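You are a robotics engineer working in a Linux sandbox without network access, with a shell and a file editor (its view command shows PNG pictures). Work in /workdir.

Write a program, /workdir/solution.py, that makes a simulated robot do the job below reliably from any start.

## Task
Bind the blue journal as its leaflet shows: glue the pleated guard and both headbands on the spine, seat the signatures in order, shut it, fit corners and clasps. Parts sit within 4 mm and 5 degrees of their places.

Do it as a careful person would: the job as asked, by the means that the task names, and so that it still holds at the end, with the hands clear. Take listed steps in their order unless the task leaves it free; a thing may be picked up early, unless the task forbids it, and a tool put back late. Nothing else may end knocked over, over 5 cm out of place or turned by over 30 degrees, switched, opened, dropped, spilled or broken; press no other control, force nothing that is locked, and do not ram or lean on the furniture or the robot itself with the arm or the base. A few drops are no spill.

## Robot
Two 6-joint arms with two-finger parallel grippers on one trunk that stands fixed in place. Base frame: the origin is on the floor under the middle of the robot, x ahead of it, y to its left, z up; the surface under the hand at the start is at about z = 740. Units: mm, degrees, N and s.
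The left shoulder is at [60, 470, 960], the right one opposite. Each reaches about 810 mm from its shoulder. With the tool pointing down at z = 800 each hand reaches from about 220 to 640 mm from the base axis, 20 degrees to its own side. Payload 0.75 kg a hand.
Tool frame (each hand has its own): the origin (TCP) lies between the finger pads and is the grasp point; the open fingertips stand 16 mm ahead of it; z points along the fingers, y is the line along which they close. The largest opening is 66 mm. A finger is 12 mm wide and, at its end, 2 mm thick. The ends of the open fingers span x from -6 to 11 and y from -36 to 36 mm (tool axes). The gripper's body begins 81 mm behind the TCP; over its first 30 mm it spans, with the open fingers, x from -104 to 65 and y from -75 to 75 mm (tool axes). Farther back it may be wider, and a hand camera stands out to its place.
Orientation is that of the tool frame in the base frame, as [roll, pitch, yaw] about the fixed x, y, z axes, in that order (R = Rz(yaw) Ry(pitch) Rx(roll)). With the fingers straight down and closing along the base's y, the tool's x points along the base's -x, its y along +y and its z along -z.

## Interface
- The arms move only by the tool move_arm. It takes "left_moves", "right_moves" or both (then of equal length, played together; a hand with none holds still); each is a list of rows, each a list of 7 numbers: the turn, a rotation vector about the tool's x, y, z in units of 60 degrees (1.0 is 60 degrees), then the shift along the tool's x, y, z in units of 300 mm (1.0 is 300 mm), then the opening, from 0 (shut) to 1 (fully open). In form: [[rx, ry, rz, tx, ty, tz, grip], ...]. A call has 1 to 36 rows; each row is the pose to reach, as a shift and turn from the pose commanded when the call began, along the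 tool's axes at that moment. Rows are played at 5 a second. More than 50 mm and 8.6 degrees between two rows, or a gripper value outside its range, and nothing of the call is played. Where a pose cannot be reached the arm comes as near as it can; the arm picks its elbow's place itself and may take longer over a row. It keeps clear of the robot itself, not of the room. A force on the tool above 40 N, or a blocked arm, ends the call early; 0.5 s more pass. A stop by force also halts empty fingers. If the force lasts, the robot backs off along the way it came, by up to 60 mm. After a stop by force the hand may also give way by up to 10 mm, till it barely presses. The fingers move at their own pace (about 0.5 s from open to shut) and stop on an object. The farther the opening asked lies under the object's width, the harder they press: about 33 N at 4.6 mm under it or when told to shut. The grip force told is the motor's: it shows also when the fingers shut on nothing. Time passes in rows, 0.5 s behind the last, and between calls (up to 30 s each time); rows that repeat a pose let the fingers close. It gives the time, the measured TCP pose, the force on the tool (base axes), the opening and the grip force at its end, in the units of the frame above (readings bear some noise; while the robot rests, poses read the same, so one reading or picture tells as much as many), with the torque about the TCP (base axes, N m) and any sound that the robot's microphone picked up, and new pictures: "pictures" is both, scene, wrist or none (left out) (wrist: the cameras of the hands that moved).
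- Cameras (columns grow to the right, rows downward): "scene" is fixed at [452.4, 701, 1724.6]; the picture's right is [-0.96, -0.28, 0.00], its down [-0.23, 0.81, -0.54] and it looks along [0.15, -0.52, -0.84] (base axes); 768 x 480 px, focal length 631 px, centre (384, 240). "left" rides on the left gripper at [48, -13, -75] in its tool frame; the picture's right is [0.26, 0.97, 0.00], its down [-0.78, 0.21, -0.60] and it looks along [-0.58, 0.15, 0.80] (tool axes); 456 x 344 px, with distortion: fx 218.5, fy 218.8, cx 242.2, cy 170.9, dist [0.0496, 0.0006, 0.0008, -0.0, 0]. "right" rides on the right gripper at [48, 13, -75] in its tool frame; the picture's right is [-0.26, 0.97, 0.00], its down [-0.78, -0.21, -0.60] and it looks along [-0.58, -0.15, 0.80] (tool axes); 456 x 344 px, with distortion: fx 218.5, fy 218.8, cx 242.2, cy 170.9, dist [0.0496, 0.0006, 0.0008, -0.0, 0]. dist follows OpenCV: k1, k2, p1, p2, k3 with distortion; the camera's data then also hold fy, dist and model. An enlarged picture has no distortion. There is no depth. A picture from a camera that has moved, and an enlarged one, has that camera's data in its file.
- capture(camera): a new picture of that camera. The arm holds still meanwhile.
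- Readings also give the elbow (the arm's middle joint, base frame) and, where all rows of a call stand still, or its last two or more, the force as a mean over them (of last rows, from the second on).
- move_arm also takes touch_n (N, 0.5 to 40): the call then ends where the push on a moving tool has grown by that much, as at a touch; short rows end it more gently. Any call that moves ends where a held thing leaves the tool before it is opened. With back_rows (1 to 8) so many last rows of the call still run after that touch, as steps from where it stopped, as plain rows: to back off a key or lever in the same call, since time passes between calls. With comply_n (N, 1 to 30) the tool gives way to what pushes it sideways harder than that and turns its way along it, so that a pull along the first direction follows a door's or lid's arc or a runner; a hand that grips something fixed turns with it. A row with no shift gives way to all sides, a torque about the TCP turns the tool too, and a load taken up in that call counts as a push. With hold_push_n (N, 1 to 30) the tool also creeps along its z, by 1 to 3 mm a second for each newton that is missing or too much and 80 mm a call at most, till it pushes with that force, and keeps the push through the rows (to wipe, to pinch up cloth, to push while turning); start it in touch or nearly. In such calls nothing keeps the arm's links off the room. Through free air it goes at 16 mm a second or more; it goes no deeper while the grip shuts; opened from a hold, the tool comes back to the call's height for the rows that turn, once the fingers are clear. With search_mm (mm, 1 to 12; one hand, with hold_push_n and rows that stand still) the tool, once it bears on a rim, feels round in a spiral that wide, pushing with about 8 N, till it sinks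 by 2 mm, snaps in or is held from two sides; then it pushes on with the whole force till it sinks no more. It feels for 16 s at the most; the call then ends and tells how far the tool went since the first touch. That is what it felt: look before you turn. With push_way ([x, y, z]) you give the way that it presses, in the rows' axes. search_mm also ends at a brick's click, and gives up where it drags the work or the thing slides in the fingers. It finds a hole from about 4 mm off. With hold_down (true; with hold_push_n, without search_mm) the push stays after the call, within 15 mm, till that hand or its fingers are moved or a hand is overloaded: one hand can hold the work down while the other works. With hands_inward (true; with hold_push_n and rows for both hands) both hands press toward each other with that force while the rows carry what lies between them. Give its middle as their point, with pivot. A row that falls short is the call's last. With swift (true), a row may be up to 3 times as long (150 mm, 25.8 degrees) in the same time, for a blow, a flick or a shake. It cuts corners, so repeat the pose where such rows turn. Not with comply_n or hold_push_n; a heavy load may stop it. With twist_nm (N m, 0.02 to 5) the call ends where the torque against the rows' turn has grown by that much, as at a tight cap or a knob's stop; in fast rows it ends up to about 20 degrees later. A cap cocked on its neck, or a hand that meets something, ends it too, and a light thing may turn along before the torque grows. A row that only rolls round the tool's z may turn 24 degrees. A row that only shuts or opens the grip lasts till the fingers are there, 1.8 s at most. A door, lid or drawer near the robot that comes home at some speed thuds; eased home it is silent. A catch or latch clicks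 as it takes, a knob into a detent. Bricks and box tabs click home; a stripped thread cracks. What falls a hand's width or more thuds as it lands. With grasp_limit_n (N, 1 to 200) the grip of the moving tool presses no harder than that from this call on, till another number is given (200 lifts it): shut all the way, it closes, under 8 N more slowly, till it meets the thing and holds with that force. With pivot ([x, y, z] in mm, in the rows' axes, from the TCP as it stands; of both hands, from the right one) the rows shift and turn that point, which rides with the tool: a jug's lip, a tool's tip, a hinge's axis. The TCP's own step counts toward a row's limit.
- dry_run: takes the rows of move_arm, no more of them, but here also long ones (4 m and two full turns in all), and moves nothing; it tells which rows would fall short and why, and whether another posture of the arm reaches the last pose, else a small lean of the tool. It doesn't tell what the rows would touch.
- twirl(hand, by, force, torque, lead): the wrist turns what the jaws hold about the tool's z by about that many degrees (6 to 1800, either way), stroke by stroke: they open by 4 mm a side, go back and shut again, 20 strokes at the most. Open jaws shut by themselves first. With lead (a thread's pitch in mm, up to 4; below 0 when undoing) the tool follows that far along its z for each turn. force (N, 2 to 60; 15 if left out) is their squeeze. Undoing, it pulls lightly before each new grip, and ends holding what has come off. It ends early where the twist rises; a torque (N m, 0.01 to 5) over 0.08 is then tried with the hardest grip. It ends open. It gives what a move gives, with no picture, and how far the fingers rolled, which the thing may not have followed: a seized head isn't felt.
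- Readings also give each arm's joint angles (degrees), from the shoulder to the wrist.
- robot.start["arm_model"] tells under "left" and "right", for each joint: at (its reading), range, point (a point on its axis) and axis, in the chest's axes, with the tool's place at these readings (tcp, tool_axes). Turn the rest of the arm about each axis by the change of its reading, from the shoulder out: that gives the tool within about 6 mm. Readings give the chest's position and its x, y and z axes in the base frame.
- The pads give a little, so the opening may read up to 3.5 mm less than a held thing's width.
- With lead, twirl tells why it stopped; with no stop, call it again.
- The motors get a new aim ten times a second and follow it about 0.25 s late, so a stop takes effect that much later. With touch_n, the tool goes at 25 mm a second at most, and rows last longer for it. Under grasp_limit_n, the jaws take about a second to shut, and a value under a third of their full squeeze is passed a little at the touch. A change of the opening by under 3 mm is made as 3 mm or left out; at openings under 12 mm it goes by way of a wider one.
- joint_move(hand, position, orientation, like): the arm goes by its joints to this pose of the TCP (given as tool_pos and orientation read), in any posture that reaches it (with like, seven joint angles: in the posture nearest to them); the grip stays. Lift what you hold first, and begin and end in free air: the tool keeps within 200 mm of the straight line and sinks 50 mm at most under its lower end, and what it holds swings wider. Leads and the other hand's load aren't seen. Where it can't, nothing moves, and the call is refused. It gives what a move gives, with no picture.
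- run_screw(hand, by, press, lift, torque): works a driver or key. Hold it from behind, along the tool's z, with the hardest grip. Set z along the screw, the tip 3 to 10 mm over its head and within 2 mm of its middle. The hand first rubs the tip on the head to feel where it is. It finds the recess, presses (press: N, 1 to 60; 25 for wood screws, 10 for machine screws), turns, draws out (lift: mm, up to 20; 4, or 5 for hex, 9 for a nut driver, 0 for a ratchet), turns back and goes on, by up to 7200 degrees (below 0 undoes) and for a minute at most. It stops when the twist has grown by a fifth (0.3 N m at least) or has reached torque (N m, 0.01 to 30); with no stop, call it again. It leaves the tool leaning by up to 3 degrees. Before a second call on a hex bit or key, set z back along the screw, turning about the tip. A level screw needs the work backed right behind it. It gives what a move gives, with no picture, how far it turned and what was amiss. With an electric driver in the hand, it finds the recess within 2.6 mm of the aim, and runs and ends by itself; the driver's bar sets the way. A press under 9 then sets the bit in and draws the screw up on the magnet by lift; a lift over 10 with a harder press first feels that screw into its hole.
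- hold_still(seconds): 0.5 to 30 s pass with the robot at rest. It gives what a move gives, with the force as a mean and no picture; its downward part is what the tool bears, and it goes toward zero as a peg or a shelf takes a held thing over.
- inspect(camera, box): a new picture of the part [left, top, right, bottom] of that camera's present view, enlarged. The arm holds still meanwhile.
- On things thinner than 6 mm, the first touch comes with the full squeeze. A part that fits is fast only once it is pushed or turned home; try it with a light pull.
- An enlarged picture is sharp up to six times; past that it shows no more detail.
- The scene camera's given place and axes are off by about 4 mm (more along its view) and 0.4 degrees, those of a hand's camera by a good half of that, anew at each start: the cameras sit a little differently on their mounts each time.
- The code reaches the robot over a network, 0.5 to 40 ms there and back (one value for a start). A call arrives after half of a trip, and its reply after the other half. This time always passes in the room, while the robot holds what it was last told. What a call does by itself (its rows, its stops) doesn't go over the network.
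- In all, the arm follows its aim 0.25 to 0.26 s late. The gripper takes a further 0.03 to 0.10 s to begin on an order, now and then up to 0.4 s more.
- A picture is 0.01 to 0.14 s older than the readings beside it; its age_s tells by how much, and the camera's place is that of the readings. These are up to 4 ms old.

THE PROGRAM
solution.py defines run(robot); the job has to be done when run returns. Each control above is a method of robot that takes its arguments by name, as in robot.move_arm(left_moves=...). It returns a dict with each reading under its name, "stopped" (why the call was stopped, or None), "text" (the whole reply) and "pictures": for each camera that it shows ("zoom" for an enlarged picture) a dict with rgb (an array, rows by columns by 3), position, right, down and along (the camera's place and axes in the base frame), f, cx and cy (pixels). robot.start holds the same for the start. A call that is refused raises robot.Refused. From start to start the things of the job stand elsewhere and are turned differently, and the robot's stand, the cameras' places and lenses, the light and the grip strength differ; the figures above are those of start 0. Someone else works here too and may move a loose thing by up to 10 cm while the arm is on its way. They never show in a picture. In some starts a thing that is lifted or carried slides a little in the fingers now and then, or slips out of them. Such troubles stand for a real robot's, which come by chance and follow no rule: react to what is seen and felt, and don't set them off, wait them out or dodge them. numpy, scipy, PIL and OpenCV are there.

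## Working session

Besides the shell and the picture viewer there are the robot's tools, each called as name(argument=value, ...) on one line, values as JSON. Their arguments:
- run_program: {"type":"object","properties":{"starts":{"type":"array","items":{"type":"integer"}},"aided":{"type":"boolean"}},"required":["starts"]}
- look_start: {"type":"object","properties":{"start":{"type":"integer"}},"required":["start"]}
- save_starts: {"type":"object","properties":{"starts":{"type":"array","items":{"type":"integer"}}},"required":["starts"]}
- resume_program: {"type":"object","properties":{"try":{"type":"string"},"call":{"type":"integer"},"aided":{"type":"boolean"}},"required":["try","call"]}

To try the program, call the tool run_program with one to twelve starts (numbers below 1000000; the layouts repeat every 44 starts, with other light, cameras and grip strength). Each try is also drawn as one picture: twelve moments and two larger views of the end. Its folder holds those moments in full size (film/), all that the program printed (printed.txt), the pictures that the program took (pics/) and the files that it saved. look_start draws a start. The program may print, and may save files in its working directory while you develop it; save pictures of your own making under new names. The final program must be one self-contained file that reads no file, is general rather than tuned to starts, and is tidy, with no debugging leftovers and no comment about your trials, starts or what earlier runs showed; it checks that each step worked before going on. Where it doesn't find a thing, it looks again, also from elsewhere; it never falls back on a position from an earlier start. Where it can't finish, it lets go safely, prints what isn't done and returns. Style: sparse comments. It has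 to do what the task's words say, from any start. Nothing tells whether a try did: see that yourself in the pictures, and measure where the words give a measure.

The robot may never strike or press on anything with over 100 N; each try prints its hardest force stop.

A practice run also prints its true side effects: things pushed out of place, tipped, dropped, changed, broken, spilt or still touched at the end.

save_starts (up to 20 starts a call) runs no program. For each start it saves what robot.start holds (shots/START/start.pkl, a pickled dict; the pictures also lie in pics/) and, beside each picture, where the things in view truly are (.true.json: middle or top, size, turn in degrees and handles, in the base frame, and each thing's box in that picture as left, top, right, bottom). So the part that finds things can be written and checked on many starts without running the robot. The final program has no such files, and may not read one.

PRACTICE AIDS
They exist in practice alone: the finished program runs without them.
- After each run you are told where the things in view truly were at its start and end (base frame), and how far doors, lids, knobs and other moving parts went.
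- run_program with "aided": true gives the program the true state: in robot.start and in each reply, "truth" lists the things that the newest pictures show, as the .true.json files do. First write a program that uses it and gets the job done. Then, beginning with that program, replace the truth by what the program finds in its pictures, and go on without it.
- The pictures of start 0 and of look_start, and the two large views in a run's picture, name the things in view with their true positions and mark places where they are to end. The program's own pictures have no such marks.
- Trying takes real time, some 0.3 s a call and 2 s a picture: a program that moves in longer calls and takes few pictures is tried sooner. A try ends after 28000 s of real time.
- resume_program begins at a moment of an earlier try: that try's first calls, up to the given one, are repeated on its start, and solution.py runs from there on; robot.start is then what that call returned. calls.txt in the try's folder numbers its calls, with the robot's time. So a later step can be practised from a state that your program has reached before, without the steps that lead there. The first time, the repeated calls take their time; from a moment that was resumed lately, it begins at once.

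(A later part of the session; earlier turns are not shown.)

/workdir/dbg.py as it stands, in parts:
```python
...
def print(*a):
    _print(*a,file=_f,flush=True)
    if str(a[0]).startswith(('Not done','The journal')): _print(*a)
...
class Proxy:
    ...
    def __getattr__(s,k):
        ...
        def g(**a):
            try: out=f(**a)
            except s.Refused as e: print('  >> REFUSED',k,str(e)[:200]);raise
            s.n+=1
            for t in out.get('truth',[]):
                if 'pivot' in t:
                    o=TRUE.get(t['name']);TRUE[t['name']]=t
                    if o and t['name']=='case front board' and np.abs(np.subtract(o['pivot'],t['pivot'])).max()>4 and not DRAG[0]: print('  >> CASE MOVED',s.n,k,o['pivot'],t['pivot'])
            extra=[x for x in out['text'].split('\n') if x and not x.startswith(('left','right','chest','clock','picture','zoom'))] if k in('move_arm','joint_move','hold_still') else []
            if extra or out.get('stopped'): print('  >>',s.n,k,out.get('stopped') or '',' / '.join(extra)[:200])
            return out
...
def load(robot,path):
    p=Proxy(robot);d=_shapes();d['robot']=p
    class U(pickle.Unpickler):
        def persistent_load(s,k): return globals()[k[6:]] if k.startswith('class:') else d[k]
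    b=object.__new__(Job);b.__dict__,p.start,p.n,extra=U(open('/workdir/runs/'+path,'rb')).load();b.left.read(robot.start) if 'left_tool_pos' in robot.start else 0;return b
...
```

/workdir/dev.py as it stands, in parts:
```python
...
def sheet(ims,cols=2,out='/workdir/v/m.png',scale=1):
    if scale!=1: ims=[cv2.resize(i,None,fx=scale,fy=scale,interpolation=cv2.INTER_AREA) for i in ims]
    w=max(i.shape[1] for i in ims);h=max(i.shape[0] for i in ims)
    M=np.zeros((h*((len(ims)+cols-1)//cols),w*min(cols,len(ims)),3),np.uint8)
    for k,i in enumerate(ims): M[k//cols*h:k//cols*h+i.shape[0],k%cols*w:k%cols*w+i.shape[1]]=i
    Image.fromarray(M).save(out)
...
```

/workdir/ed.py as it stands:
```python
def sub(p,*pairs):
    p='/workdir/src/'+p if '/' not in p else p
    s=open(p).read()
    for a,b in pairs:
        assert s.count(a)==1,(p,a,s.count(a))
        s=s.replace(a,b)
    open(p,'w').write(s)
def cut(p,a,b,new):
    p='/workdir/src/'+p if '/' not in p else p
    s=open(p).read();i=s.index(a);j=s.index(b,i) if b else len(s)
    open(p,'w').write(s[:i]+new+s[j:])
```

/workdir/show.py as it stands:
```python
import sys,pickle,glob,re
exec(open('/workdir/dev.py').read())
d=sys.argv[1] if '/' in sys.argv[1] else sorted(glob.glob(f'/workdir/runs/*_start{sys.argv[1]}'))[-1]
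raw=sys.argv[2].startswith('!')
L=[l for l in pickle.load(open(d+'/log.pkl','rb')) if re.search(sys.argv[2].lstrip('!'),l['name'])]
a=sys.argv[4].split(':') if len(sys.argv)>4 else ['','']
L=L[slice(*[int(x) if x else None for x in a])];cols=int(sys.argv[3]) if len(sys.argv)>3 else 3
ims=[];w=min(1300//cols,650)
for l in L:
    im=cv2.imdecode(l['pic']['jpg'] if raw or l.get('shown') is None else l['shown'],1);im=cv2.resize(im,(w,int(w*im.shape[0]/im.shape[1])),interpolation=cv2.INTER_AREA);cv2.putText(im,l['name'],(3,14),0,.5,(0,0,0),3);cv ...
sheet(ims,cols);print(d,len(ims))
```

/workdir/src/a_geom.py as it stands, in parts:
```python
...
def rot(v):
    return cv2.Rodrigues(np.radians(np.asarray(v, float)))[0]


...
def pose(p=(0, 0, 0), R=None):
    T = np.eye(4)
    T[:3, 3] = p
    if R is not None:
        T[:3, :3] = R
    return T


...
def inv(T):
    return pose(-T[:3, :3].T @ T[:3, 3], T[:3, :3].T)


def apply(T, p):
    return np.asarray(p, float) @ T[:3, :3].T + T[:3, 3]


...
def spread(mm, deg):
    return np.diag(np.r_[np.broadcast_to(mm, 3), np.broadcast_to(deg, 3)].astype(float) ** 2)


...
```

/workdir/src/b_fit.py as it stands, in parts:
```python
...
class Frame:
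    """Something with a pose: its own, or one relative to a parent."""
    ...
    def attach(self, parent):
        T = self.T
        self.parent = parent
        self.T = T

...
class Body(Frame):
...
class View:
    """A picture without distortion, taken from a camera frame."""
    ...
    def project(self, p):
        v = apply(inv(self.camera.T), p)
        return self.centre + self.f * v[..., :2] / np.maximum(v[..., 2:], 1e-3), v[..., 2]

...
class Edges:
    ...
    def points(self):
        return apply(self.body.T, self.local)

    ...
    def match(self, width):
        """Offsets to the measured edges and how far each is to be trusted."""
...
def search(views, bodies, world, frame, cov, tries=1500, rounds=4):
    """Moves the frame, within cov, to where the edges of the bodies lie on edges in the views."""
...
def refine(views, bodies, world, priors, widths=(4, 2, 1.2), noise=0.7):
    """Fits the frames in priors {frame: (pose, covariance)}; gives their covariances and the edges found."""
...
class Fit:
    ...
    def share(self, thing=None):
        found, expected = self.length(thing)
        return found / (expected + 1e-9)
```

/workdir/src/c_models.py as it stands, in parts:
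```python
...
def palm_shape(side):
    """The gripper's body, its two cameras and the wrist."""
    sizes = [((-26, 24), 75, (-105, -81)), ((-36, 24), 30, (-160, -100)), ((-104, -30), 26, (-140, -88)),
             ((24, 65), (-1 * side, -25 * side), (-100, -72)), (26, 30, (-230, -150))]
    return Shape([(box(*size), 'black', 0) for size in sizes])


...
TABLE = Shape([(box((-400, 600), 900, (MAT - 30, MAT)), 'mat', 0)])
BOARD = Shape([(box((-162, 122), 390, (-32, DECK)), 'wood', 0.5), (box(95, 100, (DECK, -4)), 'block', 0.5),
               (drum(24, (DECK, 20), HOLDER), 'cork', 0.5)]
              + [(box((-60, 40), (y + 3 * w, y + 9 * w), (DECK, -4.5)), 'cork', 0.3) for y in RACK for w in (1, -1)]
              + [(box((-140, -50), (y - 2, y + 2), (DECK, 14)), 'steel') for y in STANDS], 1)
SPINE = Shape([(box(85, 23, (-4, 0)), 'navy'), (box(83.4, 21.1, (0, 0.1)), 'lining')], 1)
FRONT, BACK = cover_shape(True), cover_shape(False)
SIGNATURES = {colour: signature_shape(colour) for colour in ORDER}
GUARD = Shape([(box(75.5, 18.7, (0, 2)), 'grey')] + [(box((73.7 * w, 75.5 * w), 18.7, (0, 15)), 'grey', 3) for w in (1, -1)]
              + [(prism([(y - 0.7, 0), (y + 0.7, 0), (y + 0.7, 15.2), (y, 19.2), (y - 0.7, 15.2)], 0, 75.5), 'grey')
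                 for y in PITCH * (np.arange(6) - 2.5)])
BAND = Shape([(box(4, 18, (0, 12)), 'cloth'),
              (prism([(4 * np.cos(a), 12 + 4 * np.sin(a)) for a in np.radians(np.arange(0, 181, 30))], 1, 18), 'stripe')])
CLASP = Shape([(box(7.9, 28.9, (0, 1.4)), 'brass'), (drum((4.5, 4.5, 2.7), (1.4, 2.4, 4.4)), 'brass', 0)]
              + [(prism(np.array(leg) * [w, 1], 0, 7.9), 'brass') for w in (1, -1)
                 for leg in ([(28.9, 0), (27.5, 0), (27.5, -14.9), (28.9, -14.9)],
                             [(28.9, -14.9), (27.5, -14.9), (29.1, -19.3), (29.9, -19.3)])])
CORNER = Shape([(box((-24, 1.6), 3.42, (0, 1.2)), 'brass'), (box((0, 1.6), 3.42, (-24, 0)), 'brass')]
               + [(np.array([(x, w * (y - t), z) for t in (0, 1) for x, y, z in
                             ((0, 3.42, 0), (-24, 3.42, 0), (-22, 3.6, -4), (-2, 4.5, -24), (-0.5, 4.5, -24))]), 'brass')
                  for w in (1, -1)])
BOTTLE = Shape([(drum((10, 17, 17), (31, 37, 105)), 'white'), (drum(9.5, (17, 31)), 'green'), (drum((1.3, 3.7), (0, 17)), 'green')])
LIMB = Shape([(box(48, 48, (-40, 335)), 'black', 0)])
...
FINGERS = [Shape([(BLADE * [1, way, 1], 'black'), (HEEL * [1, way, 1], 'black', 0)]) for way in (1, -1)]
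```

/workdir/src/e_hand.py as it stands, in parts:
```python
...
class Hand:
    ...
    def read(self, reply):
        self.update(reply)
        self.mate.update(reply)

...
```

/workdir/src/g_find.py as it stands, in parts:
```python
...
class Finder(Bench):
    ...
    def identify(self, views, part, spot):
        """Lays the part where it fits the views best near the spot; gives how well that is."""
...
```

```bash
cd /workdir; ./lg 2 '==|Trouble|  at|>>|plan|take|lead|second|parts|lower|STRAY' 210
```

```text
== 0 finding the binding board call 0 clock 0 cpu 0
== 1 tidying the parts call 19 clock 12 cpu 2
  lead 3 0.59 [8.7 -249.3] headband [7.4 -249.6 -18.0] y58 T0
  lead 4 0.66 [129.5 -297.1] headband [127.3 -297.6 -20.1] y166 T19
  lead 5 0.36 [232.1 -404.2] clasp [243.2 -405.7 -22.2] y173 T0
  second 7 0.65 [127.3 -297.6] headband [127.0 -297.5 -19.4] y166 T20
  second 9 0.55 [7.4 -249.6] headband [7.7 -249.8 -18.0] y59 T0
  lead 11 0.61 [-167.9 -75.6] pleated guard [-167.7 -76.7 -24.5] y2 T7
  lead 12 0.68 [-143.9 -210.8] clasp [-145.1 -200.2 -14.2] y85 T0
  second 14 0.71 [-167.7 -76.7] pleated guard [-164.2 -69.9 -21.2] y3 T24
  lead 16 0.77 [-88.6 -203.9] clasp [-93.9 -200.0 -14.2] y94 T0
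  plan what=headband n=210.00 cost=12.57 awk=10.01 slants=[10.9 30.0] at=[0.0 -9.0 11.0] open=28.00
  take miss=[0.1 0.3 1.1 0.1 -0.2 0.1] end=[0.4 0.1 2.5 0.4 -0.1 -0.2] up=8.00 gap=6.60
  lower miss=[1.2 1.0 0.2 0.2 -0.3 0.1]
  plan what=pleated guard n=1000.00 cost=6.56 awk=3.55 slants=[24.5 0.0] at=[-30.0 0.0 13.0] open=49.40
  take miss=[-0.3 -0.4 -0.6 -0.2 0.2 -0.0] end=[1.5 -0.2 -0.0 0.1 -0.1 -0.1] up=8.00 gap=32.40
Trouble: the fingers missed the pleated guard
  plan what=pleated guard n=978.00 cost=5.80 awk=4.68 slants=[23.8 0.0] at=[0.0 0.0 13.0] open=49.40
  STRAYED what=pleated guard was=0.45 now=0.65
Trouble: the pleated guard has to be taken in another way
  plan what=pleated guard n=2096.00
  plan what=pleated guard n=344.00
  parts headband [100.4 -229.8 -18.0] y60 T0; headband [7.7 -249.8 -18.0] y59 T0; clasp [-145.1 -200.2 -14.2] y85 T0; pleated guard [-182.3 -65.4 -18.6] y0 T38; clasp [-93.9 -200.0 -14.2] y94 T0;
== 2 laying out guard and headbands call 129 clock 145 cpu 37
  >> 147 joint_move stopped (right hand): the force on the tool passed its limit at 40 N (the readings are from after the stop); the commanded pose is now the measured one stops so far: 1, the hardest at 40 N /
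  at check:742 < send:726 < step:805 < drag:1506 < _dragging:1996 < station:1605
Trouble: the right arm was stopped: stopped (right hand): the force on the tool passed its limit at 40 N (the readings are from after the stop); the commanded pose is now the measured one
  >> 149 joint_move  stops so far: 1, the hardest at 40 N
  >> 150 joint_move  stops so far: 1, the hardest at 40 N
  >> 151 move_arm  stops so far: 1, the hardest at 40 N
  >> 152 move_arm  stops so far: 1, the hardest at 40 N
  >> 153 move_arm  stops so far: 1, the hardest at 40 N
  >> 154 move_arm  stops so far: 1, the hardest at 40 N
== 2 laying out guard and headbands call 157 clock 186 cpu 41
  >> 158 move_arm  stops so far: 1, the hardest at 40 N
  >> 159 move_arm  stops so far: 1, the hardest at 40 N
  >> 161 move_arm  stops so far: 1, the hardest at 40 N
  >> 162 joint_move  stops so far: 1, the hardest at 40 N
  >> 163 joint_move  stops so far: 1, the hardest at 40 N
  >> 164 move_arm  stops so far: 1, the hardest at 40 N
  >> 165 joint_move  stops so far: 1, the hardest at 40 N
  >> 166 joint_move  stops so far: 1, the hardest at 40 N
  >> 167 move_arm  stops so far: 1, the hardest at 40 N
  >> 170 move_arm  stops so far: 1, the hardest at 40 N
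  >> 171 joint_move  stops so far: 1, the hardest at 40 N
  >> 172 move_arm  stops so far: 1, the hardest at 40 N
  >> 173 joint_move  stops so far: 1, the hardest at 40 N
  >> 174 joint_move  stops so far: 1, the hardest at 40 N
  >> 175 move_arm  stops so far: 1, the hardest at 40 N
  >> 176 joint_move  stops so far: 1, the hardest at 40 N
  >> 177 joint_move  stops so far: 1, the hardest at 40 N
  >> 178 joint_move  stops so far: 1, the hardest at 40 N
  >> 179 move_arm stopped in row 2 (right hand): the force on the tool passed its limit at 40 N (the readings are from after the stop); the commanded pose is now the measured one stops so far: 2, the hardest at
  at check:742 < play:861 < jaws:830 < drag:1507 < _dragging:1996 < station:1605
Trouble: the right arm was stopped: stopped in row 2 (right hand): the force on the tool passed its limit at 40 N (the readings are from after the stop); the commanded pose is now the measured one
  >> 181 joint_move  stops so far: 2, the hardest at 40 N
  >> 182 move_arm  stops so far: 2, the hardest at 40 N
  >> 183 move_arm  stops so far: 2, the hardest at 40 N
  >> 184 joint_move  stops so far: 2, the hardest at 40 N
  >> 185 joint_move  stops so far: 2, the hardest at 40 N
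  >> 186 move_arm  stops so far: 2, the hardest at 40 N
  >> 187 move_arm  stops so far: 2, the hardest at 40 N
  >> 188 move_arm  stops so far: 2, the hardest at 40 N
  >> 189 move_arm  stops so far: 2, the hardest at 40 N
== 2 laying out guard and headbands call 192 clock 223 cpu 44
  >> 193 move_arm  stops so far: 2, the hardest at 40 N
  >> 194 move_arm  stops so far: 2, the hardest at 40 N
  >> 196 move_arm  stops so far: 2, the hardest at 40 N
  >> 197 joint_move  stops so far: 2, the hardest at 40 N
  >> 198 joint_move  stops so far: 2, the hardest at 40 N
  >> 199 move_arm  stops so far: 2, the hardest at 40 N
  >> 200 joint_move  stops so far: 2, the hardest at 40 N
  >> 201 joint_move  stops so far: 2, the hardest at 40 N
  >> 202 move_arm  stops so far: 2, the hardest at 40 N
  >> 205 move_arm  stops so far: 2, the hardest at 40 N
  >> 206 joint_move  stops so far: 2, the hardest at 40 N
  >> 207 move_arm  stops so far: 2, the hardest at 40 N
  >> 208 joint_move  stops so far: 2, the hardest at 40 N
  >> 209 joint_move  stops so far: 2, the hardest at 40 N
  >> 210 move_arm  stops so far: 2, the hardest at 40 N
  >> 211 joint_move  stops so far: 2, the hardest at 40 N
  >> 212 joint_move  stops so far: 2, the hardest at 40 N
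  >> 213 joint_move  stops so far: 2, the hardest at 40 N
  >> 214 move_arm  stops so far: 2, the hardest at 40 N
  at drag:1509 < _dragging:1996 < station:1605 < lay_out:1634
Trouble: there is no hold on the binding board
  >> 216 joint_move  stops so far: 2, the hardest at 40 N
  >> 217 move_arm  stops so far: 2, the hardest at 40 N
  >> 218 move_arm  stops so far: 2, the hardest at 40 N
  >> 219 joint_move  stops so far: 2, the hardest at 40 N
  >> 220 move_arm  stops so far: 2, the hardest at 40 N
  >> 221 move_arm  stops so far: 2, the hardest at 40 N
  >> 222 move_arm  stops so far: 2, the hardest at 40 N
  >> 223 move_arm  stops so far: 2, the hardest at 40 N
== 2 laying out guard and headbands call 226 clock 259 cpu 47
  >> 227 move_arm  stops so far: 2, the hardest at 40 N
  >> 228 move_arm  stops so far: 2, the hardest at 40 N
  >> 230 move_arm  stops so far: 2, the hardest at 40 N
  >> 231 joint_move  stops so far: 2, the hardest at 40 N
  >> 232 joint_move  stops so far: 2, the hardest at 40 N
  >> 233 move_arm  stops so far: 2, the hardest at 40 N
  >> 234 joint_move  stops so far: 2, the hardest at 40 N
  >> 235 joint_move  stops so far: 2, the hardest at 40 N
  >> 236 move_arm  stops so far: 2, the hardest at 40 N
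  >> 239 move_arm  stops so far: 2, the hardest at 40 N
  >> 240 joint_move  stops so far: 2, the hardest at 40 N
  >> 241 move_arm  stops so far: 2, the hardest at 40 N
  >> 242 joint_move  stops so far: 2, the hardest at 40 N
  >> 243 joint_move  stops so far: 2, the hardest at 40 N
  >> 244 move_arm  stops so far: 2, the hardest at 40 N
  >> 245 joint_move  stops so far: 2, the hardest at 40 N
  >> 246 joint_move  stops so far: 2, the hardest at 40 N
  >> 247 joint_move  stops so far: 2, the hardest at 40 N
  >> 248 move_arm  stops so far: 2, the hardest at 40 N
  at drag:1509 < _dragging:1996 < station:1605 < lay_out:1634
Trouble: there is no hold on the binding board
  >> 250 joint_move  stops so far: 2, the hardest at 40 N
  >> 251 move_arm  stops so far: 2, the hardest at 40 N
  >> 252 move_arm  stops so far: 2, the hardest at 40 N
  >> 253 joint_move  stops so far: 2, the hardest at 40 N
  >> 254 move_arm  stops so far: 2, the hardest at 40 N
  >> 255 move_arm  stops so far: 2, the hardest at 40 N
  >> 256 move_arm  stops so far: 2, the hardest at 40 N
  >> 257 move_arm  stops so far: 2, the hardest at 40 N
== 2 laying out guard and headbands call 260 clock 296 cpu 51
  >> 261 move_arm  stops so far: 2, the hardest at 40 N
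  >> 262 move_arm  stops so far: 2, the hardest at 40 N
  >> 264 move_arm  stops so far: 2, the hardest at 40 N
  >> 265 joint_move  stops so far: 2, the hardest at 40 N
  >> 266 joint_move  stops so far: 2, the hardest at 40 N
  >> 267 move_arm  stops so far: 2, the hardest at 40 N
  >> 268 joint_move  stops so far: 2, the hardest at 40 N
  >> 269 joint_move  stops so far: 2, the hardest at 40 N
  >> 270 move_arm  stops so far: 2, the hardest at 40 N
  >> 273 move_arm  stops so far: 2, the hardest at 40 N
  >> 274 joint_move  stops so far: 2, the hardest at 40 N
  >> 275 move_arm  stops so far: 2, the hardest at 40 N
  >> 276 joint_move  stops so far: 2, the hardest at 40 N
  >> 277 joint_move  stops so far: 2, the hardest at 40 N
  >> 278 move_arm  stops so far: 2, the hardest at 40 N
  >> 279 joint_move  stops so far: 2, the hardest at 40 N
  >> 280 joint_move  stops so far: 2, the hardest at 40 N
  >> 281 joint_move  stops so far: 2, the hardest at 40 N
  >> 282 move_arm  stops so far: 2, the hardest at 40 N
  at drag:1509 < _dragging:1996 < station:1605 < lay_out:1634
Trouble: there is no hold on the binding board
  >> 284 joint_move  stops so far: 2, the hardest at 40 N
  >> 285 move_arm  stops so far: 2, the hardest at 40 N
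  >> 286 move_arm  stops so far: 2, the hardest at 40 N
  >> 287 joint_move  stops so far: 2, the hardest at 40 N
  >> 288 move_arm  stops so far: 2, the hardest at 40 N
  >> 289 move_arm  stops so far: 2, the hardest at 40 N
  >> 290 move_arm  stops so far: 2, the hardest at 40 N
  >> 291 move_arm  stops so far: 2, the hardest at 40 N
  >> 295 move_arm  stops so far: 2, the hardest at 40 N
  >> 296 move_arm  stops so far: 2, the hardest at 40 N
== end clock 338 cpu 54
```

```bash
cd /workdir; cat > lg <<'EOF'
#!/bin/bash
# lg START [grep-regex] [width] [from-regex] [to-regex]: the newest log of that start
d=$(ls -d /workdir/runs/*_start$1 | tail -1); sed -n "/${4:-.}/,/${5:-ZZZZ}/p" $d/log.txt | grep -vE '^  >> [0-9]+ [a-z_]+  stops so far' | sed -E 's/ ?\(the readings are from.*//; s/; the commanded pose.*//; s/-0\.0/0/g; s/([ [])0\.0/\10/g; s/\.00\b//g' | grep -E "${2:-.}" | cut -c1-${3:-200}
EOF
python3 - <<'EOF'
from ed import *
sub('./dbg.py',("'clock','picture','zoom'))]","'clock','picture','zoom','stops so far'))]"))
EOF
./lg 2 . 170 'plan what=pleated' '== 2' | head -24; python3 show.py 2 '^(14|2[5-9]|3[0-9]):' 4 | tail -1
```

```text
  plan what=pleated guard n=1000 cost=6.56 awk=3.55 slants=[24.5 0] at=[-30.0 0 13.0] open=49.40
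  look26 0.73 | tool [-1.6 -0.8 0.3 0 0.1 0] | pleated guard 0.70 [-0.1 1.2 -1.4 1.4 1.8 0.8]
  loc 27 right 0.6 [2.3 0 -1.7 0.1 -0.2 0]
  look28 0.55 | tool [1.7 0.3 -2.9 0.1 -0.7 -0.1] | pleated guard 0.50 [-1.5 -0.3 2.0 2.4 -1.1 0]
  take miss=[-0.3 -0.4 -0.6 -0.2 0.2 0] end=[1.5 -0.2 0 0.1 -0.1 -0.1] up=8 gap=32.40
Trouble: the fingers missed the pleated guard
  board share=0.82 p=[498.2 13.2 774.0] yaw=0.24
  plan what=pleated guard n=978 cost=5.80 awk=4.68 slants=[23.8 0] at=[0 0 13.0] open=49.40
  look30 0.73 | tool [-1.1 -0.7 0.6 0 0.2 0] | pleated guard 0.67 [-2.7 2.4 0.2 -0.8 -5.8 -1.1]
  loc 31 right 0.62 [1.3 0 -0.3 0.2 0.1 -0.1]
  STRAYED what=pleated guard was=0.45 now=0.65
  look32 0.72 | tool [-1.0 0.2 0.3 0.1 0 0] | pleated guard 0.65 [-12.0 1.6 3.0 0 -8.2 -1.3]
Trouble: the pleated guard has to be taken in another way
  board share=0.76 p=[498.1 13.2 774.0] yaw=0.24
  plan what=pleated guard n=2096
  plan what=pleated guard n=344
  parts headband [100.4 -229.8 -18.0] y60 T0; headband [7.7 -249.8 -18.0] y59 T0; clasp [-145.1 -200.2 -14.2] y85 T0; pleated guard [-182.3 -65.4 -18.6] y0 T38; clasp [-9
== 2 laying out guard and headbands call 129 clock 145 cpu 37
/workdir/runs/034_start2 16
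```

View /workdir/v/m.png

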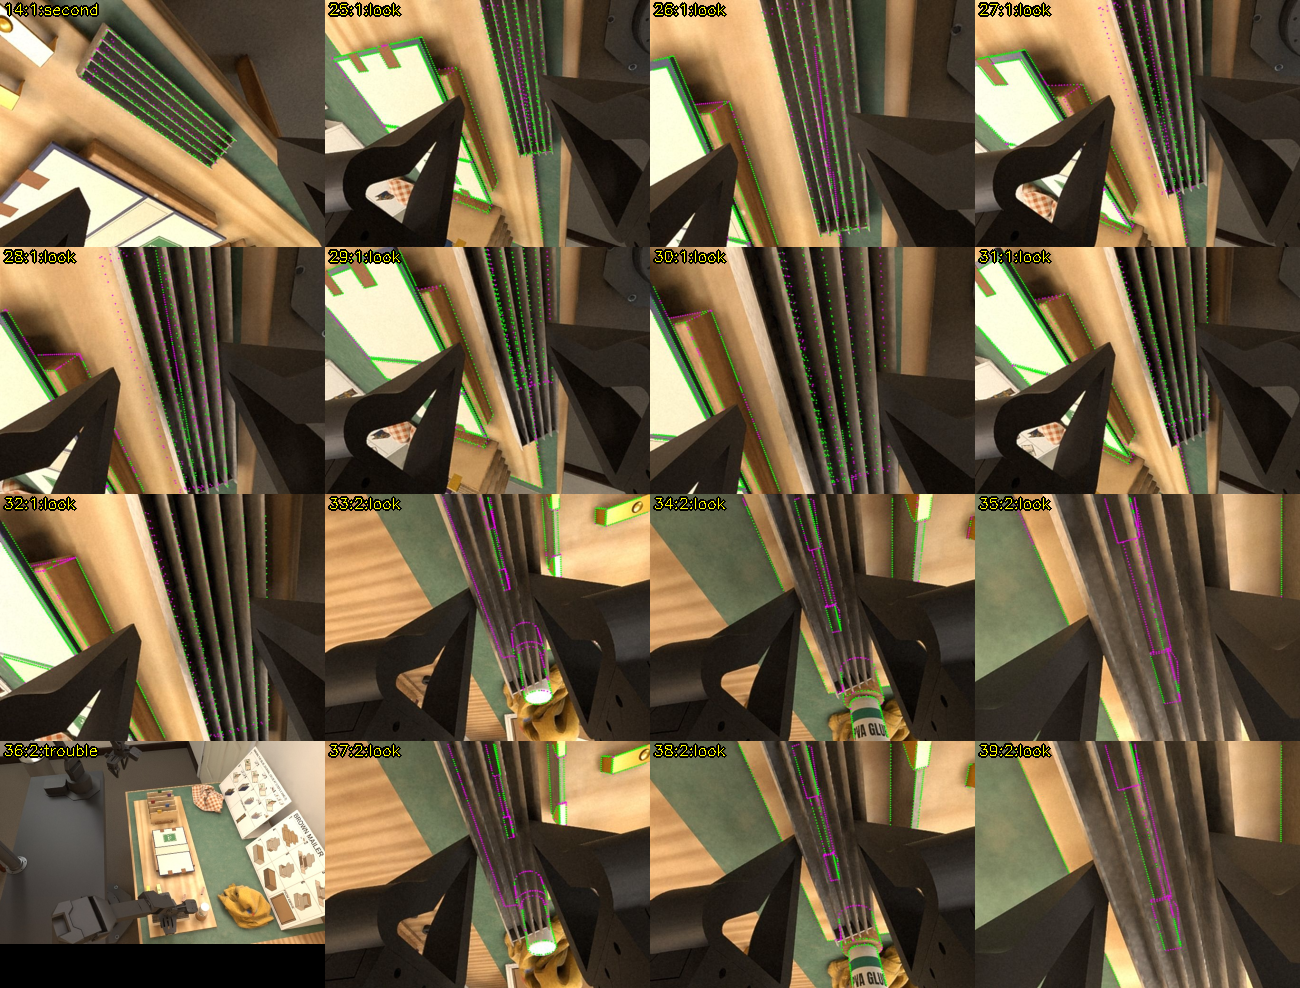

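```bash
cd /workdir; python3 - <<'EOF'
import json,glob
for s in range(32):
    seen={}
    for f in glob.glob(f'shots/{s}/pics/*.true.json'):
        d=json.load(open(f));d=d if isinstance(d,list) else d.get('things',d)
        for t in d:
            if 'guard' in t['name']: seen['g']=t
            if 'pivot' in t: seen['c']=(t['pivot'][0],t['pivot'][1]-23*t['axis'][0])
    g=seen.get('g')
    if g and (g['tilt'] or abs(g['yaw']+88)>1): print(s,[g['centre'][0]-seen['c'][0],g['centre'][1]-seen['c'][1],g['centre'][2]-774],g['yaw'],g['tilt'],g['foot_top_z'],g['size'])
EOF
python3 show.py 2 '!^(11|14|26|28):' 2 | tail -1
```

```text
0 [54.0, -179.0, -17.0] -103.0 0 [748.0, 767.0] [38.0, 151.0, 19.0]
2 [-166.0, -76.0, -17.0] -177.0 21 [740.0, 773.0] [38.0, 151.0, 19.0]
3 [39.0, -179.0, -17.0] 102.0 0 [748.0, 767.0] [38.0, 151.0, 19.0]
5 [-158.0, 63.0, -17.0] -1.0 0 [748.0, 767.0] [38.0, 151.0, 19.0]
15 [111.0, -175.0, -17.0] 87.0 0 [748.0, 767.0] [38.0, 151.0, 19.0]
17 [-140.0, -48.0, -17.0] 166.0 0 [748.0, 767.0] [38.0, 151.0, 19.0]
23 [16.0, -179.0, -17.0] 104.0 0 [748.0, 767.0] [38.0, 151.0, 19.0]
25 [-177.0, -38.0, -20.0] 2.0 13 [740.0, 768.0] [38.0, 151.0, 19.0]
28 [128.0, -165.0, -18.0] 175.0 16 [740.0, 772.0] [38.0, 151.0, 19.0]
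/workdir/runs/034_start2 4
```

View /workdir/v/m.png

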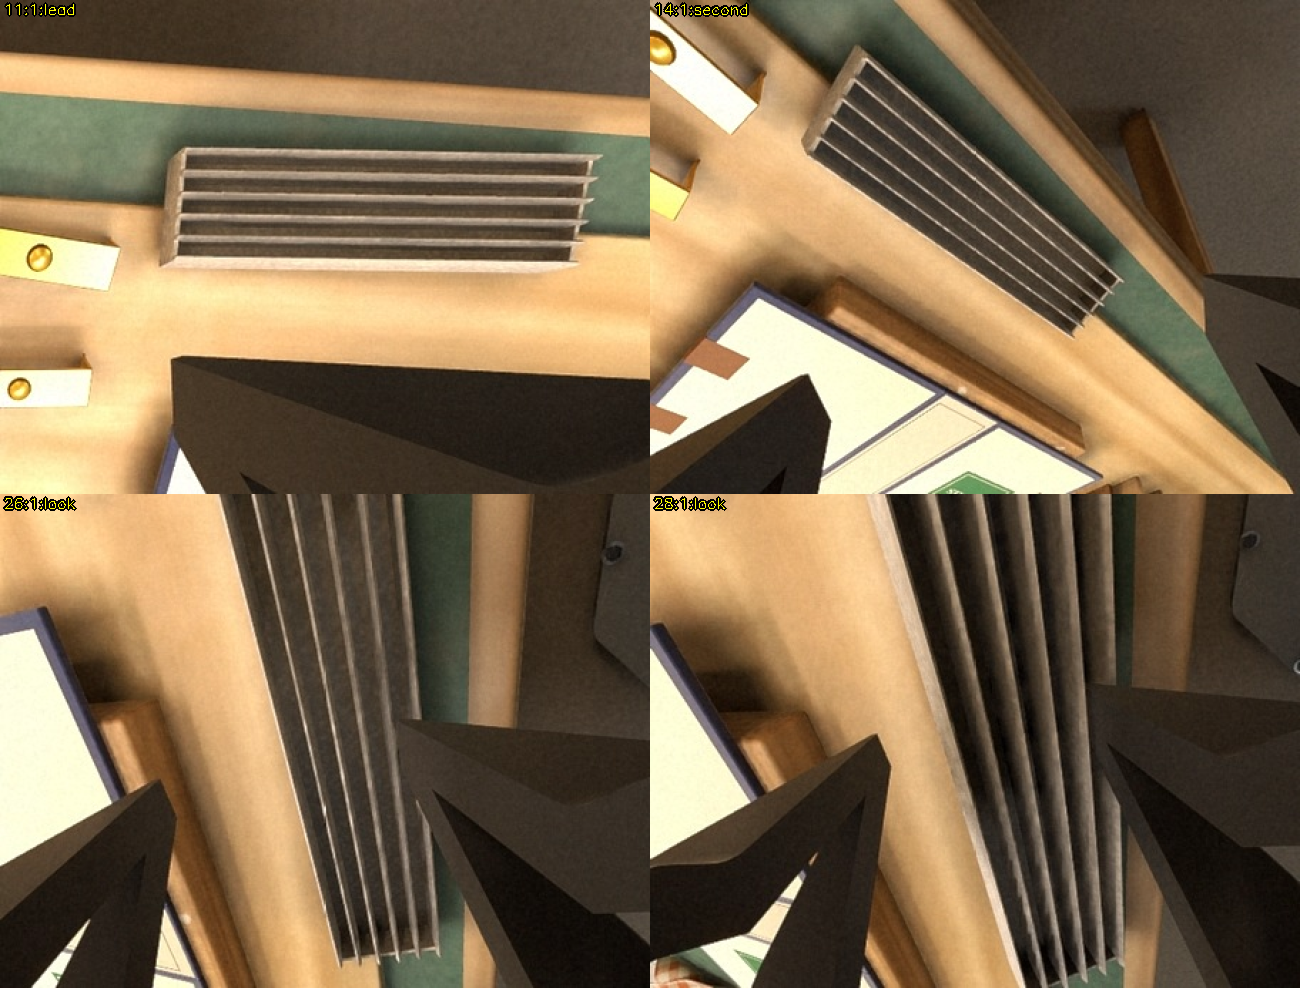

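```bash
cd /workdir; cat dev.py; cat > rep.py <<'EOF'
# offline replay of logged views
import pickle,glob,sys,time
exec(open('/workdir/dev.py').read())
def getlog(s):
    d=s if '/' in str(s) else sorted(glob.glob(f'/workdir/runs/*_start{s}'))[-1]
    return pickle.load(open(d+'/log.pkl','rb'))
def getview(l):
    p=l['pic'];return View(dict(rgb=cv2.imdecode(p['jpg'],1),f=p['f'],cx=p['cx'],cy=p['cy']),Frame(l['cam']))
SH={'table':TABLE,'binding board':BOARD,'case':SPINE,'front board':FRONT,'back board':BACK,'corner':CORNER,'glue bottle':BOTTLE,'pleated guard':GUARD,'headband':BAND,'clasp':CLASP,'arm':LIMB,**{f'{c} signature':s for c,s in SIGNATURES.items()}}
def getbench(l,skip=()):
    b=object.__new__(Job);W=[];nf=0;npalm=0
    for n,T in l['world']:
        if n=='finger': s=FINGERS[nf%2];nf+=1
        elif n=='palm': s=palm_shape((1,-1)[npalm]);npalm+=1
        else: s=SH[n]
        if n not in skip: W.append(Body(n,s,T))
    b.table,b.board,b.spine=W[:3];b.covers=W[3:5];b.everything=lambda:W;b.parts=[];b.W=W
    for x in W[2:]: x.attach(b.board)
    return b
def brief(b,p):
    T=inv(b.board.T)@p.T
    return f"{np.round(apply(T,p.shape.middle),1)} y{np.degrees(np.arctan2(T[1,1],T[0,1]))%180:.0f} T{np.degrees(np.arccos(min(T[2,2],1))):.0f}"
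def overlay(v,edges):
    im=cv2.resize(v.rgb,None,fx=1.5,fy=1.5,interpolation=cv2.INTER_CUBIC);S=1.5
    for e in edges:
        if e.view is v:
            for (a,b),w in zip(v.project(e.points())[0],e.match(1.0)[1]): cv2.circle(im,(int(((a+.5)*S-.5)*16),int(((b+.5)*S-.5)*16)),16,(0,255,0) if w>.5 else (255,0,255),-1,cv2.LINE_AA,4)
    return im[...,::-1].copy()
EOF
cat > t40.py <<'EOF'
exec(open('rep.py').read())
L=getlog('runs/034_start2');b=getbench(L[14],['pleated guard']);V=[getview(L[k]) for k in(11,14)]
g=Body('g',GUARD,parent=b.board);ims=[]
R=rot(93*Z)@rot(-21*X)
g.local=pose(np.array([-166,-76,-17.])-R@GUARD.middle,R)
print(g.R[:,2],brief(b,g))
for vs in(V[:1],V[1:],V):
    g.local=pose(np.array([-166,-76,-17.])-R@GUARD.middle,R)
    search(vs,[g],b.W,g,spread(2,2));f=refine(vs,[g],b.W,{g:(g.T,spread(3,3))});print(len(vs),brief(b,g),f.share(),np.sqrt(np.diag(f.cov[g])))
ims+=[overlay(v,f.edges) for v in V]
s=b.identify(V,g,np.array([-167.7,-76.7,-24]));print(s,brief(b,g));f=refine(V,[g],b.W,{g:(g.T,spread(.01,.01))});ims+=[overlay(v,f.edges) for v in V]
sheet(ims,2)
EOF
python3 t40.py
```

```text
import glob,pickle,time,json,sys
for f in sorted(glob.glob('/workdir/src/[a-y]_*.py')): exec(compile(open(f).read(),f,'exec'))
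from PIL import Image
np.set_printoptions(precision=2,suppress=True,linewidth=170)
def campose(p): return pose(p['position'],Rotation.from_matrix(np.array([p['right'],p['down'],p['along']]).T).as_matrix())
def draw(view,bodies,world=None,S=2,fit=None):
    im=cv2.resize(view.rgb,None,fx=S,fy=S,interpolation=cv2.INTER_CUBIC)
    for e in outline([view],bodies,world or bodies,most=600):
        e.measure(4);t=e.match(1.0)[1]
        for (u,v),w in zip(e.uv,t): cv2.circle(im,(int(((u+.5)*S-.5)*16),int(((v+.5)*S-.5)*16)),14,(0,255,0) if w>.5 else (255,0,255),-1,cv2.LINE_AA,4)
    return im
def sheet(ims,cols=2,out='/workdir/v/m.png',scale=1):
    if scale!=1: ims=[cv2.resize(i,None,fx=scale,fy=scale,interpolation=cv2.INTER_AREA) for i in ims]
    w=max(i.shape[1] for i in ims);h=max(i.shape[0] for i in ims)
    M=np.zeros((h*((len(ims)+cols-1)//cols),w*min(cols,len(ims)),3),np.uint8)
    for k,i in enumerate(ims): M[k//cols*h:k//cols*h+i.shape[0],k%cols*w:k%cols*w+i.shape[1]]=i
    Image.fromarray(M).save(out)
def toolpose(r,h): return pose(r[h+'_tool_pos'],Rotation.from_euler('xyz',r[h+'_orientation'],degrees=True).as_matrix())
def plot(rows,out='/workdir/v/m.png',W=1400,H=170):
    M=np.full((H*len(rows),W,3),255,np.uint8)
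    for r,ser in enumerate(rows):
        lo=min(np.min(s) for s in ser);hi=max(np.max(s) for s in ser)+1e-9
        yy=lambda v:int(r*H+H-8-(v-lo)/(hi-lo)*(H-16))
        st=10**np.floor(np.log10(hi-lo));st=st/2 if (hi-lo)/st<3 else st
        for g in np.arange(np.ceil(lo/st)*st,hi,st): cv2.line(M,(40,yy(g)),(W,yy(g)),(220,220,220));cv2.putText(M,f'{g:.3g}',(0,yy(g)+4),0,.35,(0,0,0))
        for s,c in zip(ser,[(0,0,0),(255,0,0),(0,150,0),(0,0,255),(200,0,200),(0,180,180)]):
            P=np.array([(int(40+i*(W-50)/max(len(s)-1,1)),yy(v)) for i,v in enumerate(s)],np.int32)
            cv2.polylines(M,[P],False,c,1,cv2.LINE_AA)
            for p in P: cv2.circle(M,tuple(p.tolist()),2,c,-1)
        cv2.line(M,(0,r*H),(W,r*H),(0,0,0))
    Image.fromarray(M).save(out)
[-0.36 -0.02  0.93] [-166.  -76.  -17.] y3 T21
1 [-166.  -76.  -17.] y3 T21 0.0 [3. 3. 3. 3. 3. 3.]
1 [-164.9  -75.5  -19.6] y3 T22 0.7421457727391522 [0.33 0.28 0.49 0.26 0.7  0.13]
2 [-164.9  -75.5  -19.6] y3 T22 0.7421457727391522 [0.33 0.28 0.49 0.26 0.7  0.13]
0.7109107489236377 [-164.1  -69.8  -21.4] y3 T24
```

View /workdir/v/m.png

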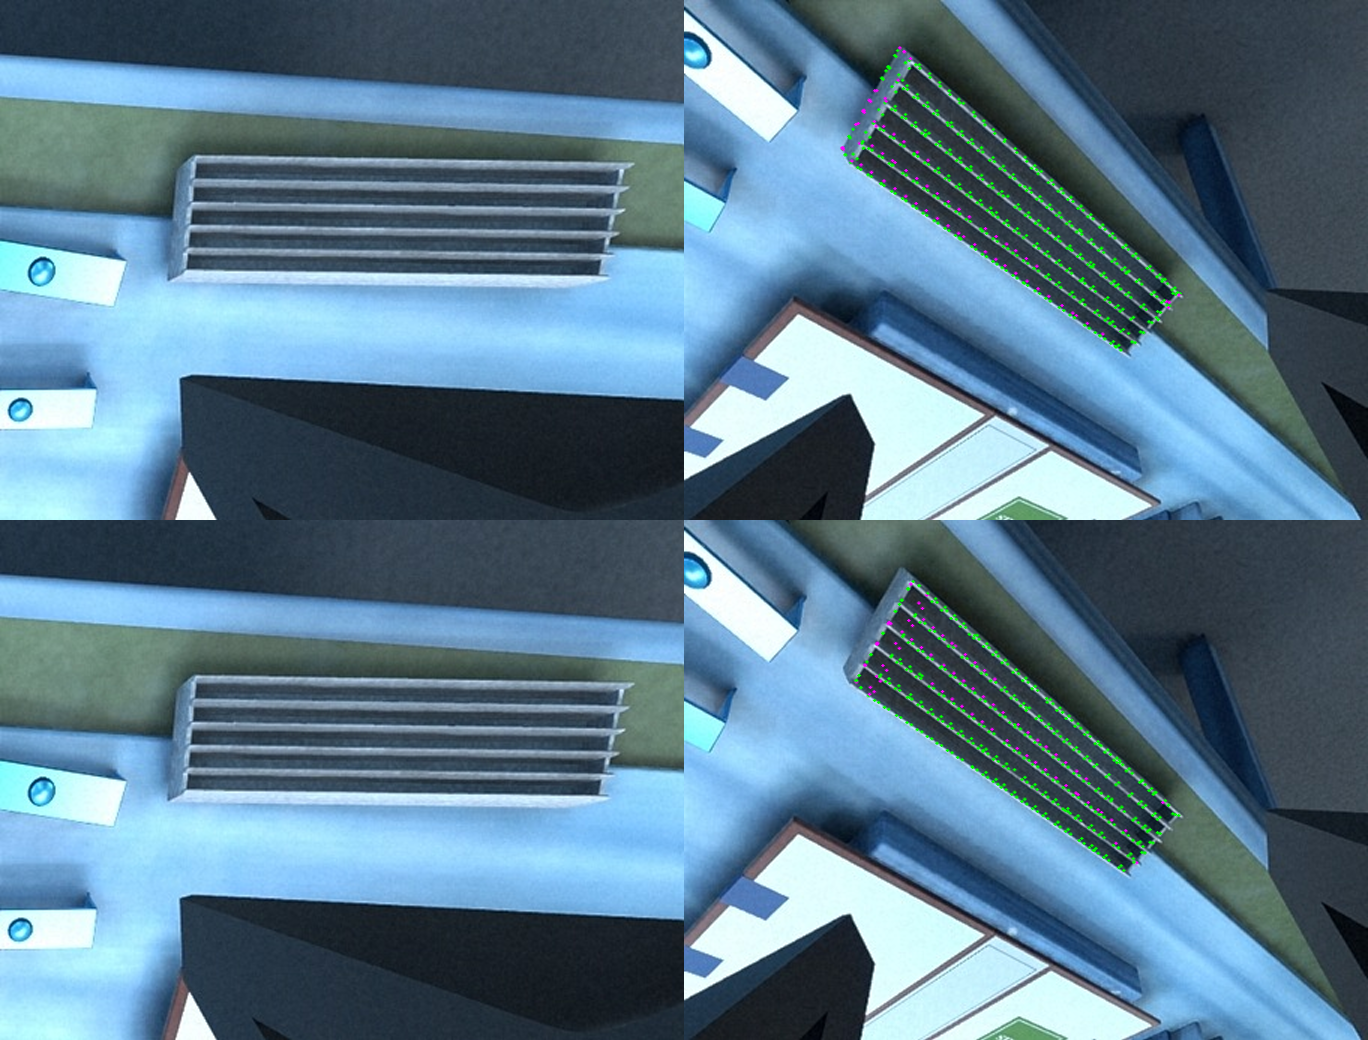

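```bash
cd /workdir; sed -i 's/return im\[...,::-1\].copy()/return im/' rep.py; ./lg 9 '==|Trouble|  at|>>|plan|take|lead|second|parts|lower|STRAY|drag' 170 | head -70
```

```text
== 0 finding the binding board call 0 clock 0 cpu 0
== 1 tidying the parts call 19 clock 12 cpu 2
  lead 3 0.68 [25.7 -183.9] pleated guard [24.7 -186.4 -16.4] y92 T0
  lead 4 0.66 [8.2 -320.1] headband [6.3 -319.5 -18.0] y90 T0
  lead 5 0.29 [231.3 -404.4] clasp [256.1 -405.7 -22.1] y177 T0
  lead 7 0.72 [-144.1 -207.3] clasp [-145.0 -200.1 -16.5] y85 T3
  lead 8 0.30 [229.9 -404.7] clasp [248.2 -406.3 -22.2] y171 T0
  lead 9 0.30 [256.9 -275.6] clasp [235.0 -280.8 -22.2] y150 T0
  lead 11 0.52 [203.8 422.5] headband [205.5 424.2 -26.0] y67 T0
  lead 14 0.86 [-94.3 -192.0] clasp [-94.9 -199.9 -14.2] y94 T0
  plan what=clasp n=1457 cost=1.35 awk=1.31 slants=[2.8 5.0] at=[0 0 -6.0] open=66
  take miss=[-0.2 0 -0.7 -0.3 0 0.1] end=[0.8 0.9 0.6 0.1 0.1 0] up=16 gap=57.90
  >> 71 move_arm stopped in row 4 (right hand): the force on the tool changed by as much as was asked
  lower miss=[-0.5 0.9 0.1 0.3 -0.2 0.8]
  plan what=headband n=0
  plan what=headband n=1626 cost=3.60 awk=3.24 slants=[15.0 15.0] at=[0 0 13.0] open=56
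Trouble: the binding board is not where it was
  plan what=headband n=0
  plan what=headband n=1626 cost=3.61 awk=3.25 slants=[15.0 15.0] at=[0 0 13.0] open=56
Trouble: the binding board is not where it was
  plan what=headband n=0
  plan what=headband n=1626 cost=3.61 awk=3.25 slants=[14.9 15.0] at=[0 0 13.0] open=56
Trouble: the binding board is not where it was
  parts pleated guard [24.7 -186.4 -16.4] y92 T0; headband [6.3 -319.5 -18.0] y90 T0; clasp [-130.3 -228.8 -14.2] y90 T0; headband [205.5 424.2 -26.0] y67 T0; clasp [-94.
== 2 laying out guard and headbands call 122 clock 175 cpu 20
  drag miss=[0.8 -0.5 0 0 0 -0.2] p=[365.8 -0.5 774.0]
  lead 36 0.48 [281.5 432.9] headband [297.9 439.3 -26.0] y40 T0
  plan what=pleated guard n=314 cost=2.28 awk=1.94 slants=[5.0 5.0] at=[0 0 9.0] open=57.40
  plan what=headband n=465 cost=10.34 awk=6.29 slants=[10.0 10.0] at=[4.0 0 15.0] open=56
  plan what=headband n=0
  plan what=headband n=2904 cost=2.32 awk=1.96 slants=[15.0 15.0] at=[0 0 11.0] open=28
  take miss=[-0.6 0.3 -0.6 -0.1 0 0.2] end=[0 0 0.3 -0.2 0.1 0] up=52 gap=6.80
  >> 197 move_arm stopped in row 4 (right hand): the force on the tool changed by as much as was asked
  lower miss=[-0.2 -0.2 0.2 0 0.2 0.1]
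  plan what=headband n=630 cost=9.04 awk=4.51 slants=[10.0 10.0] at=[4.0 0 10.0] open=56
  plan what=headband n=0
  plan what=headband n=1137 cost=4.08 awk=1.90 slants=[0 0] at=[4.0 0 10.0] open=56
  plan what=headband n=0
  plan what=headband n=0
  plan what=headband n=1659 cost=4.42 awk=3.78 slants=[20.0 20.0] at=[0 0 11.0] open=28
  at locate:979 < look:987 < see:1372 < take:1383 < rearrange:1487 < <genexpr>:1622
Trouble: the binding board is not where it was
== 2 laying out guard and headbands call 218 clock 304 cpu 36
  plan what=pleated guard n=314 cost=2.26 awk=1.50 slants=[0 0] at=[0 0 9.0] open=57.40
  plan what=headband n=635 cost=8.93 awk=4.48 slants=[10.0 10.0] at=[4.0 0 10.0] open=56
  plan what=headband n=0
  plan what=headband n=1141 cost=4.08 awk=1.90 slants=[0 0] at=[4.0 0 10.0] open=56
  plan what=headband n=0
  plan what=headband n=0
  plan what=headband n=1661 cost=4.45 awk=3.81 slants=[20.0 20.0] at=[0 0 11.0] open=28
  at locate:979 < look:987 < see:1372 < take:1383 < rearrange:1487 < <genexpr>:1622
Trouble: the binding board is not where it was
== 2 laying out guard and headbands call 233 clock 330 cpu 43
  plan what=pleated guard n=314 cost=2.26 awk=1.41 slants=[0.1 0] at=[0 0 9.0] open=57.40
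  plan what=headband n=635 cost=8.94 awk=4.48 slants=[10.0 10.0] at=[4.0 0 10.0] open=56
  plan what=headband n=0
  plan what=headband n=1141 cost=4.08 awk=1.90 slants=[0 0] at=[4.0 0 10.0] open=56
  plan what=headband n=0
  plan what=headband n=0
  plan what=headband n=1661 cost=4.45 awk=3.81 slants=[20.0 20.0] at=[0 0 11.0] open=28
  at locate:979 < look:987 < see:1372 < take:1383 < rearrange:1487 < <genexpr>:1622
Trouble: the binding board is not where it was
== 2 laying out guard and headbands call 248 clock 356 cpu 50
  plan what=pleated guard n=314 cost=2.26 awk=1.50 slants=[0.1 0] at=[0 0 9.0] open=57.40
  plan what=headband n=635 cost=8.97 awk=4.47 slants=[10.0 10.0] at=[4.0 0 10.0] open=56
  plan what=headband n=0
  plan what=headband n=1141 cost=4.08 awk=1.90 slants=[0 0] at=[4.0 0 10.0] open=56
  plan what=headband n=0
  plan what=headband n=0
  plan what=headband n=1661 cost=4.45 awk=3.81 slants=[20.0 20.0] at=[0 0 11.0] open=28
```

```bash
cd /workdir; python3 show.py 9 '^([0-9]|1[0-6]):' 5 | tail -1
```

```text
/workdir/runs/034_start9 17
```

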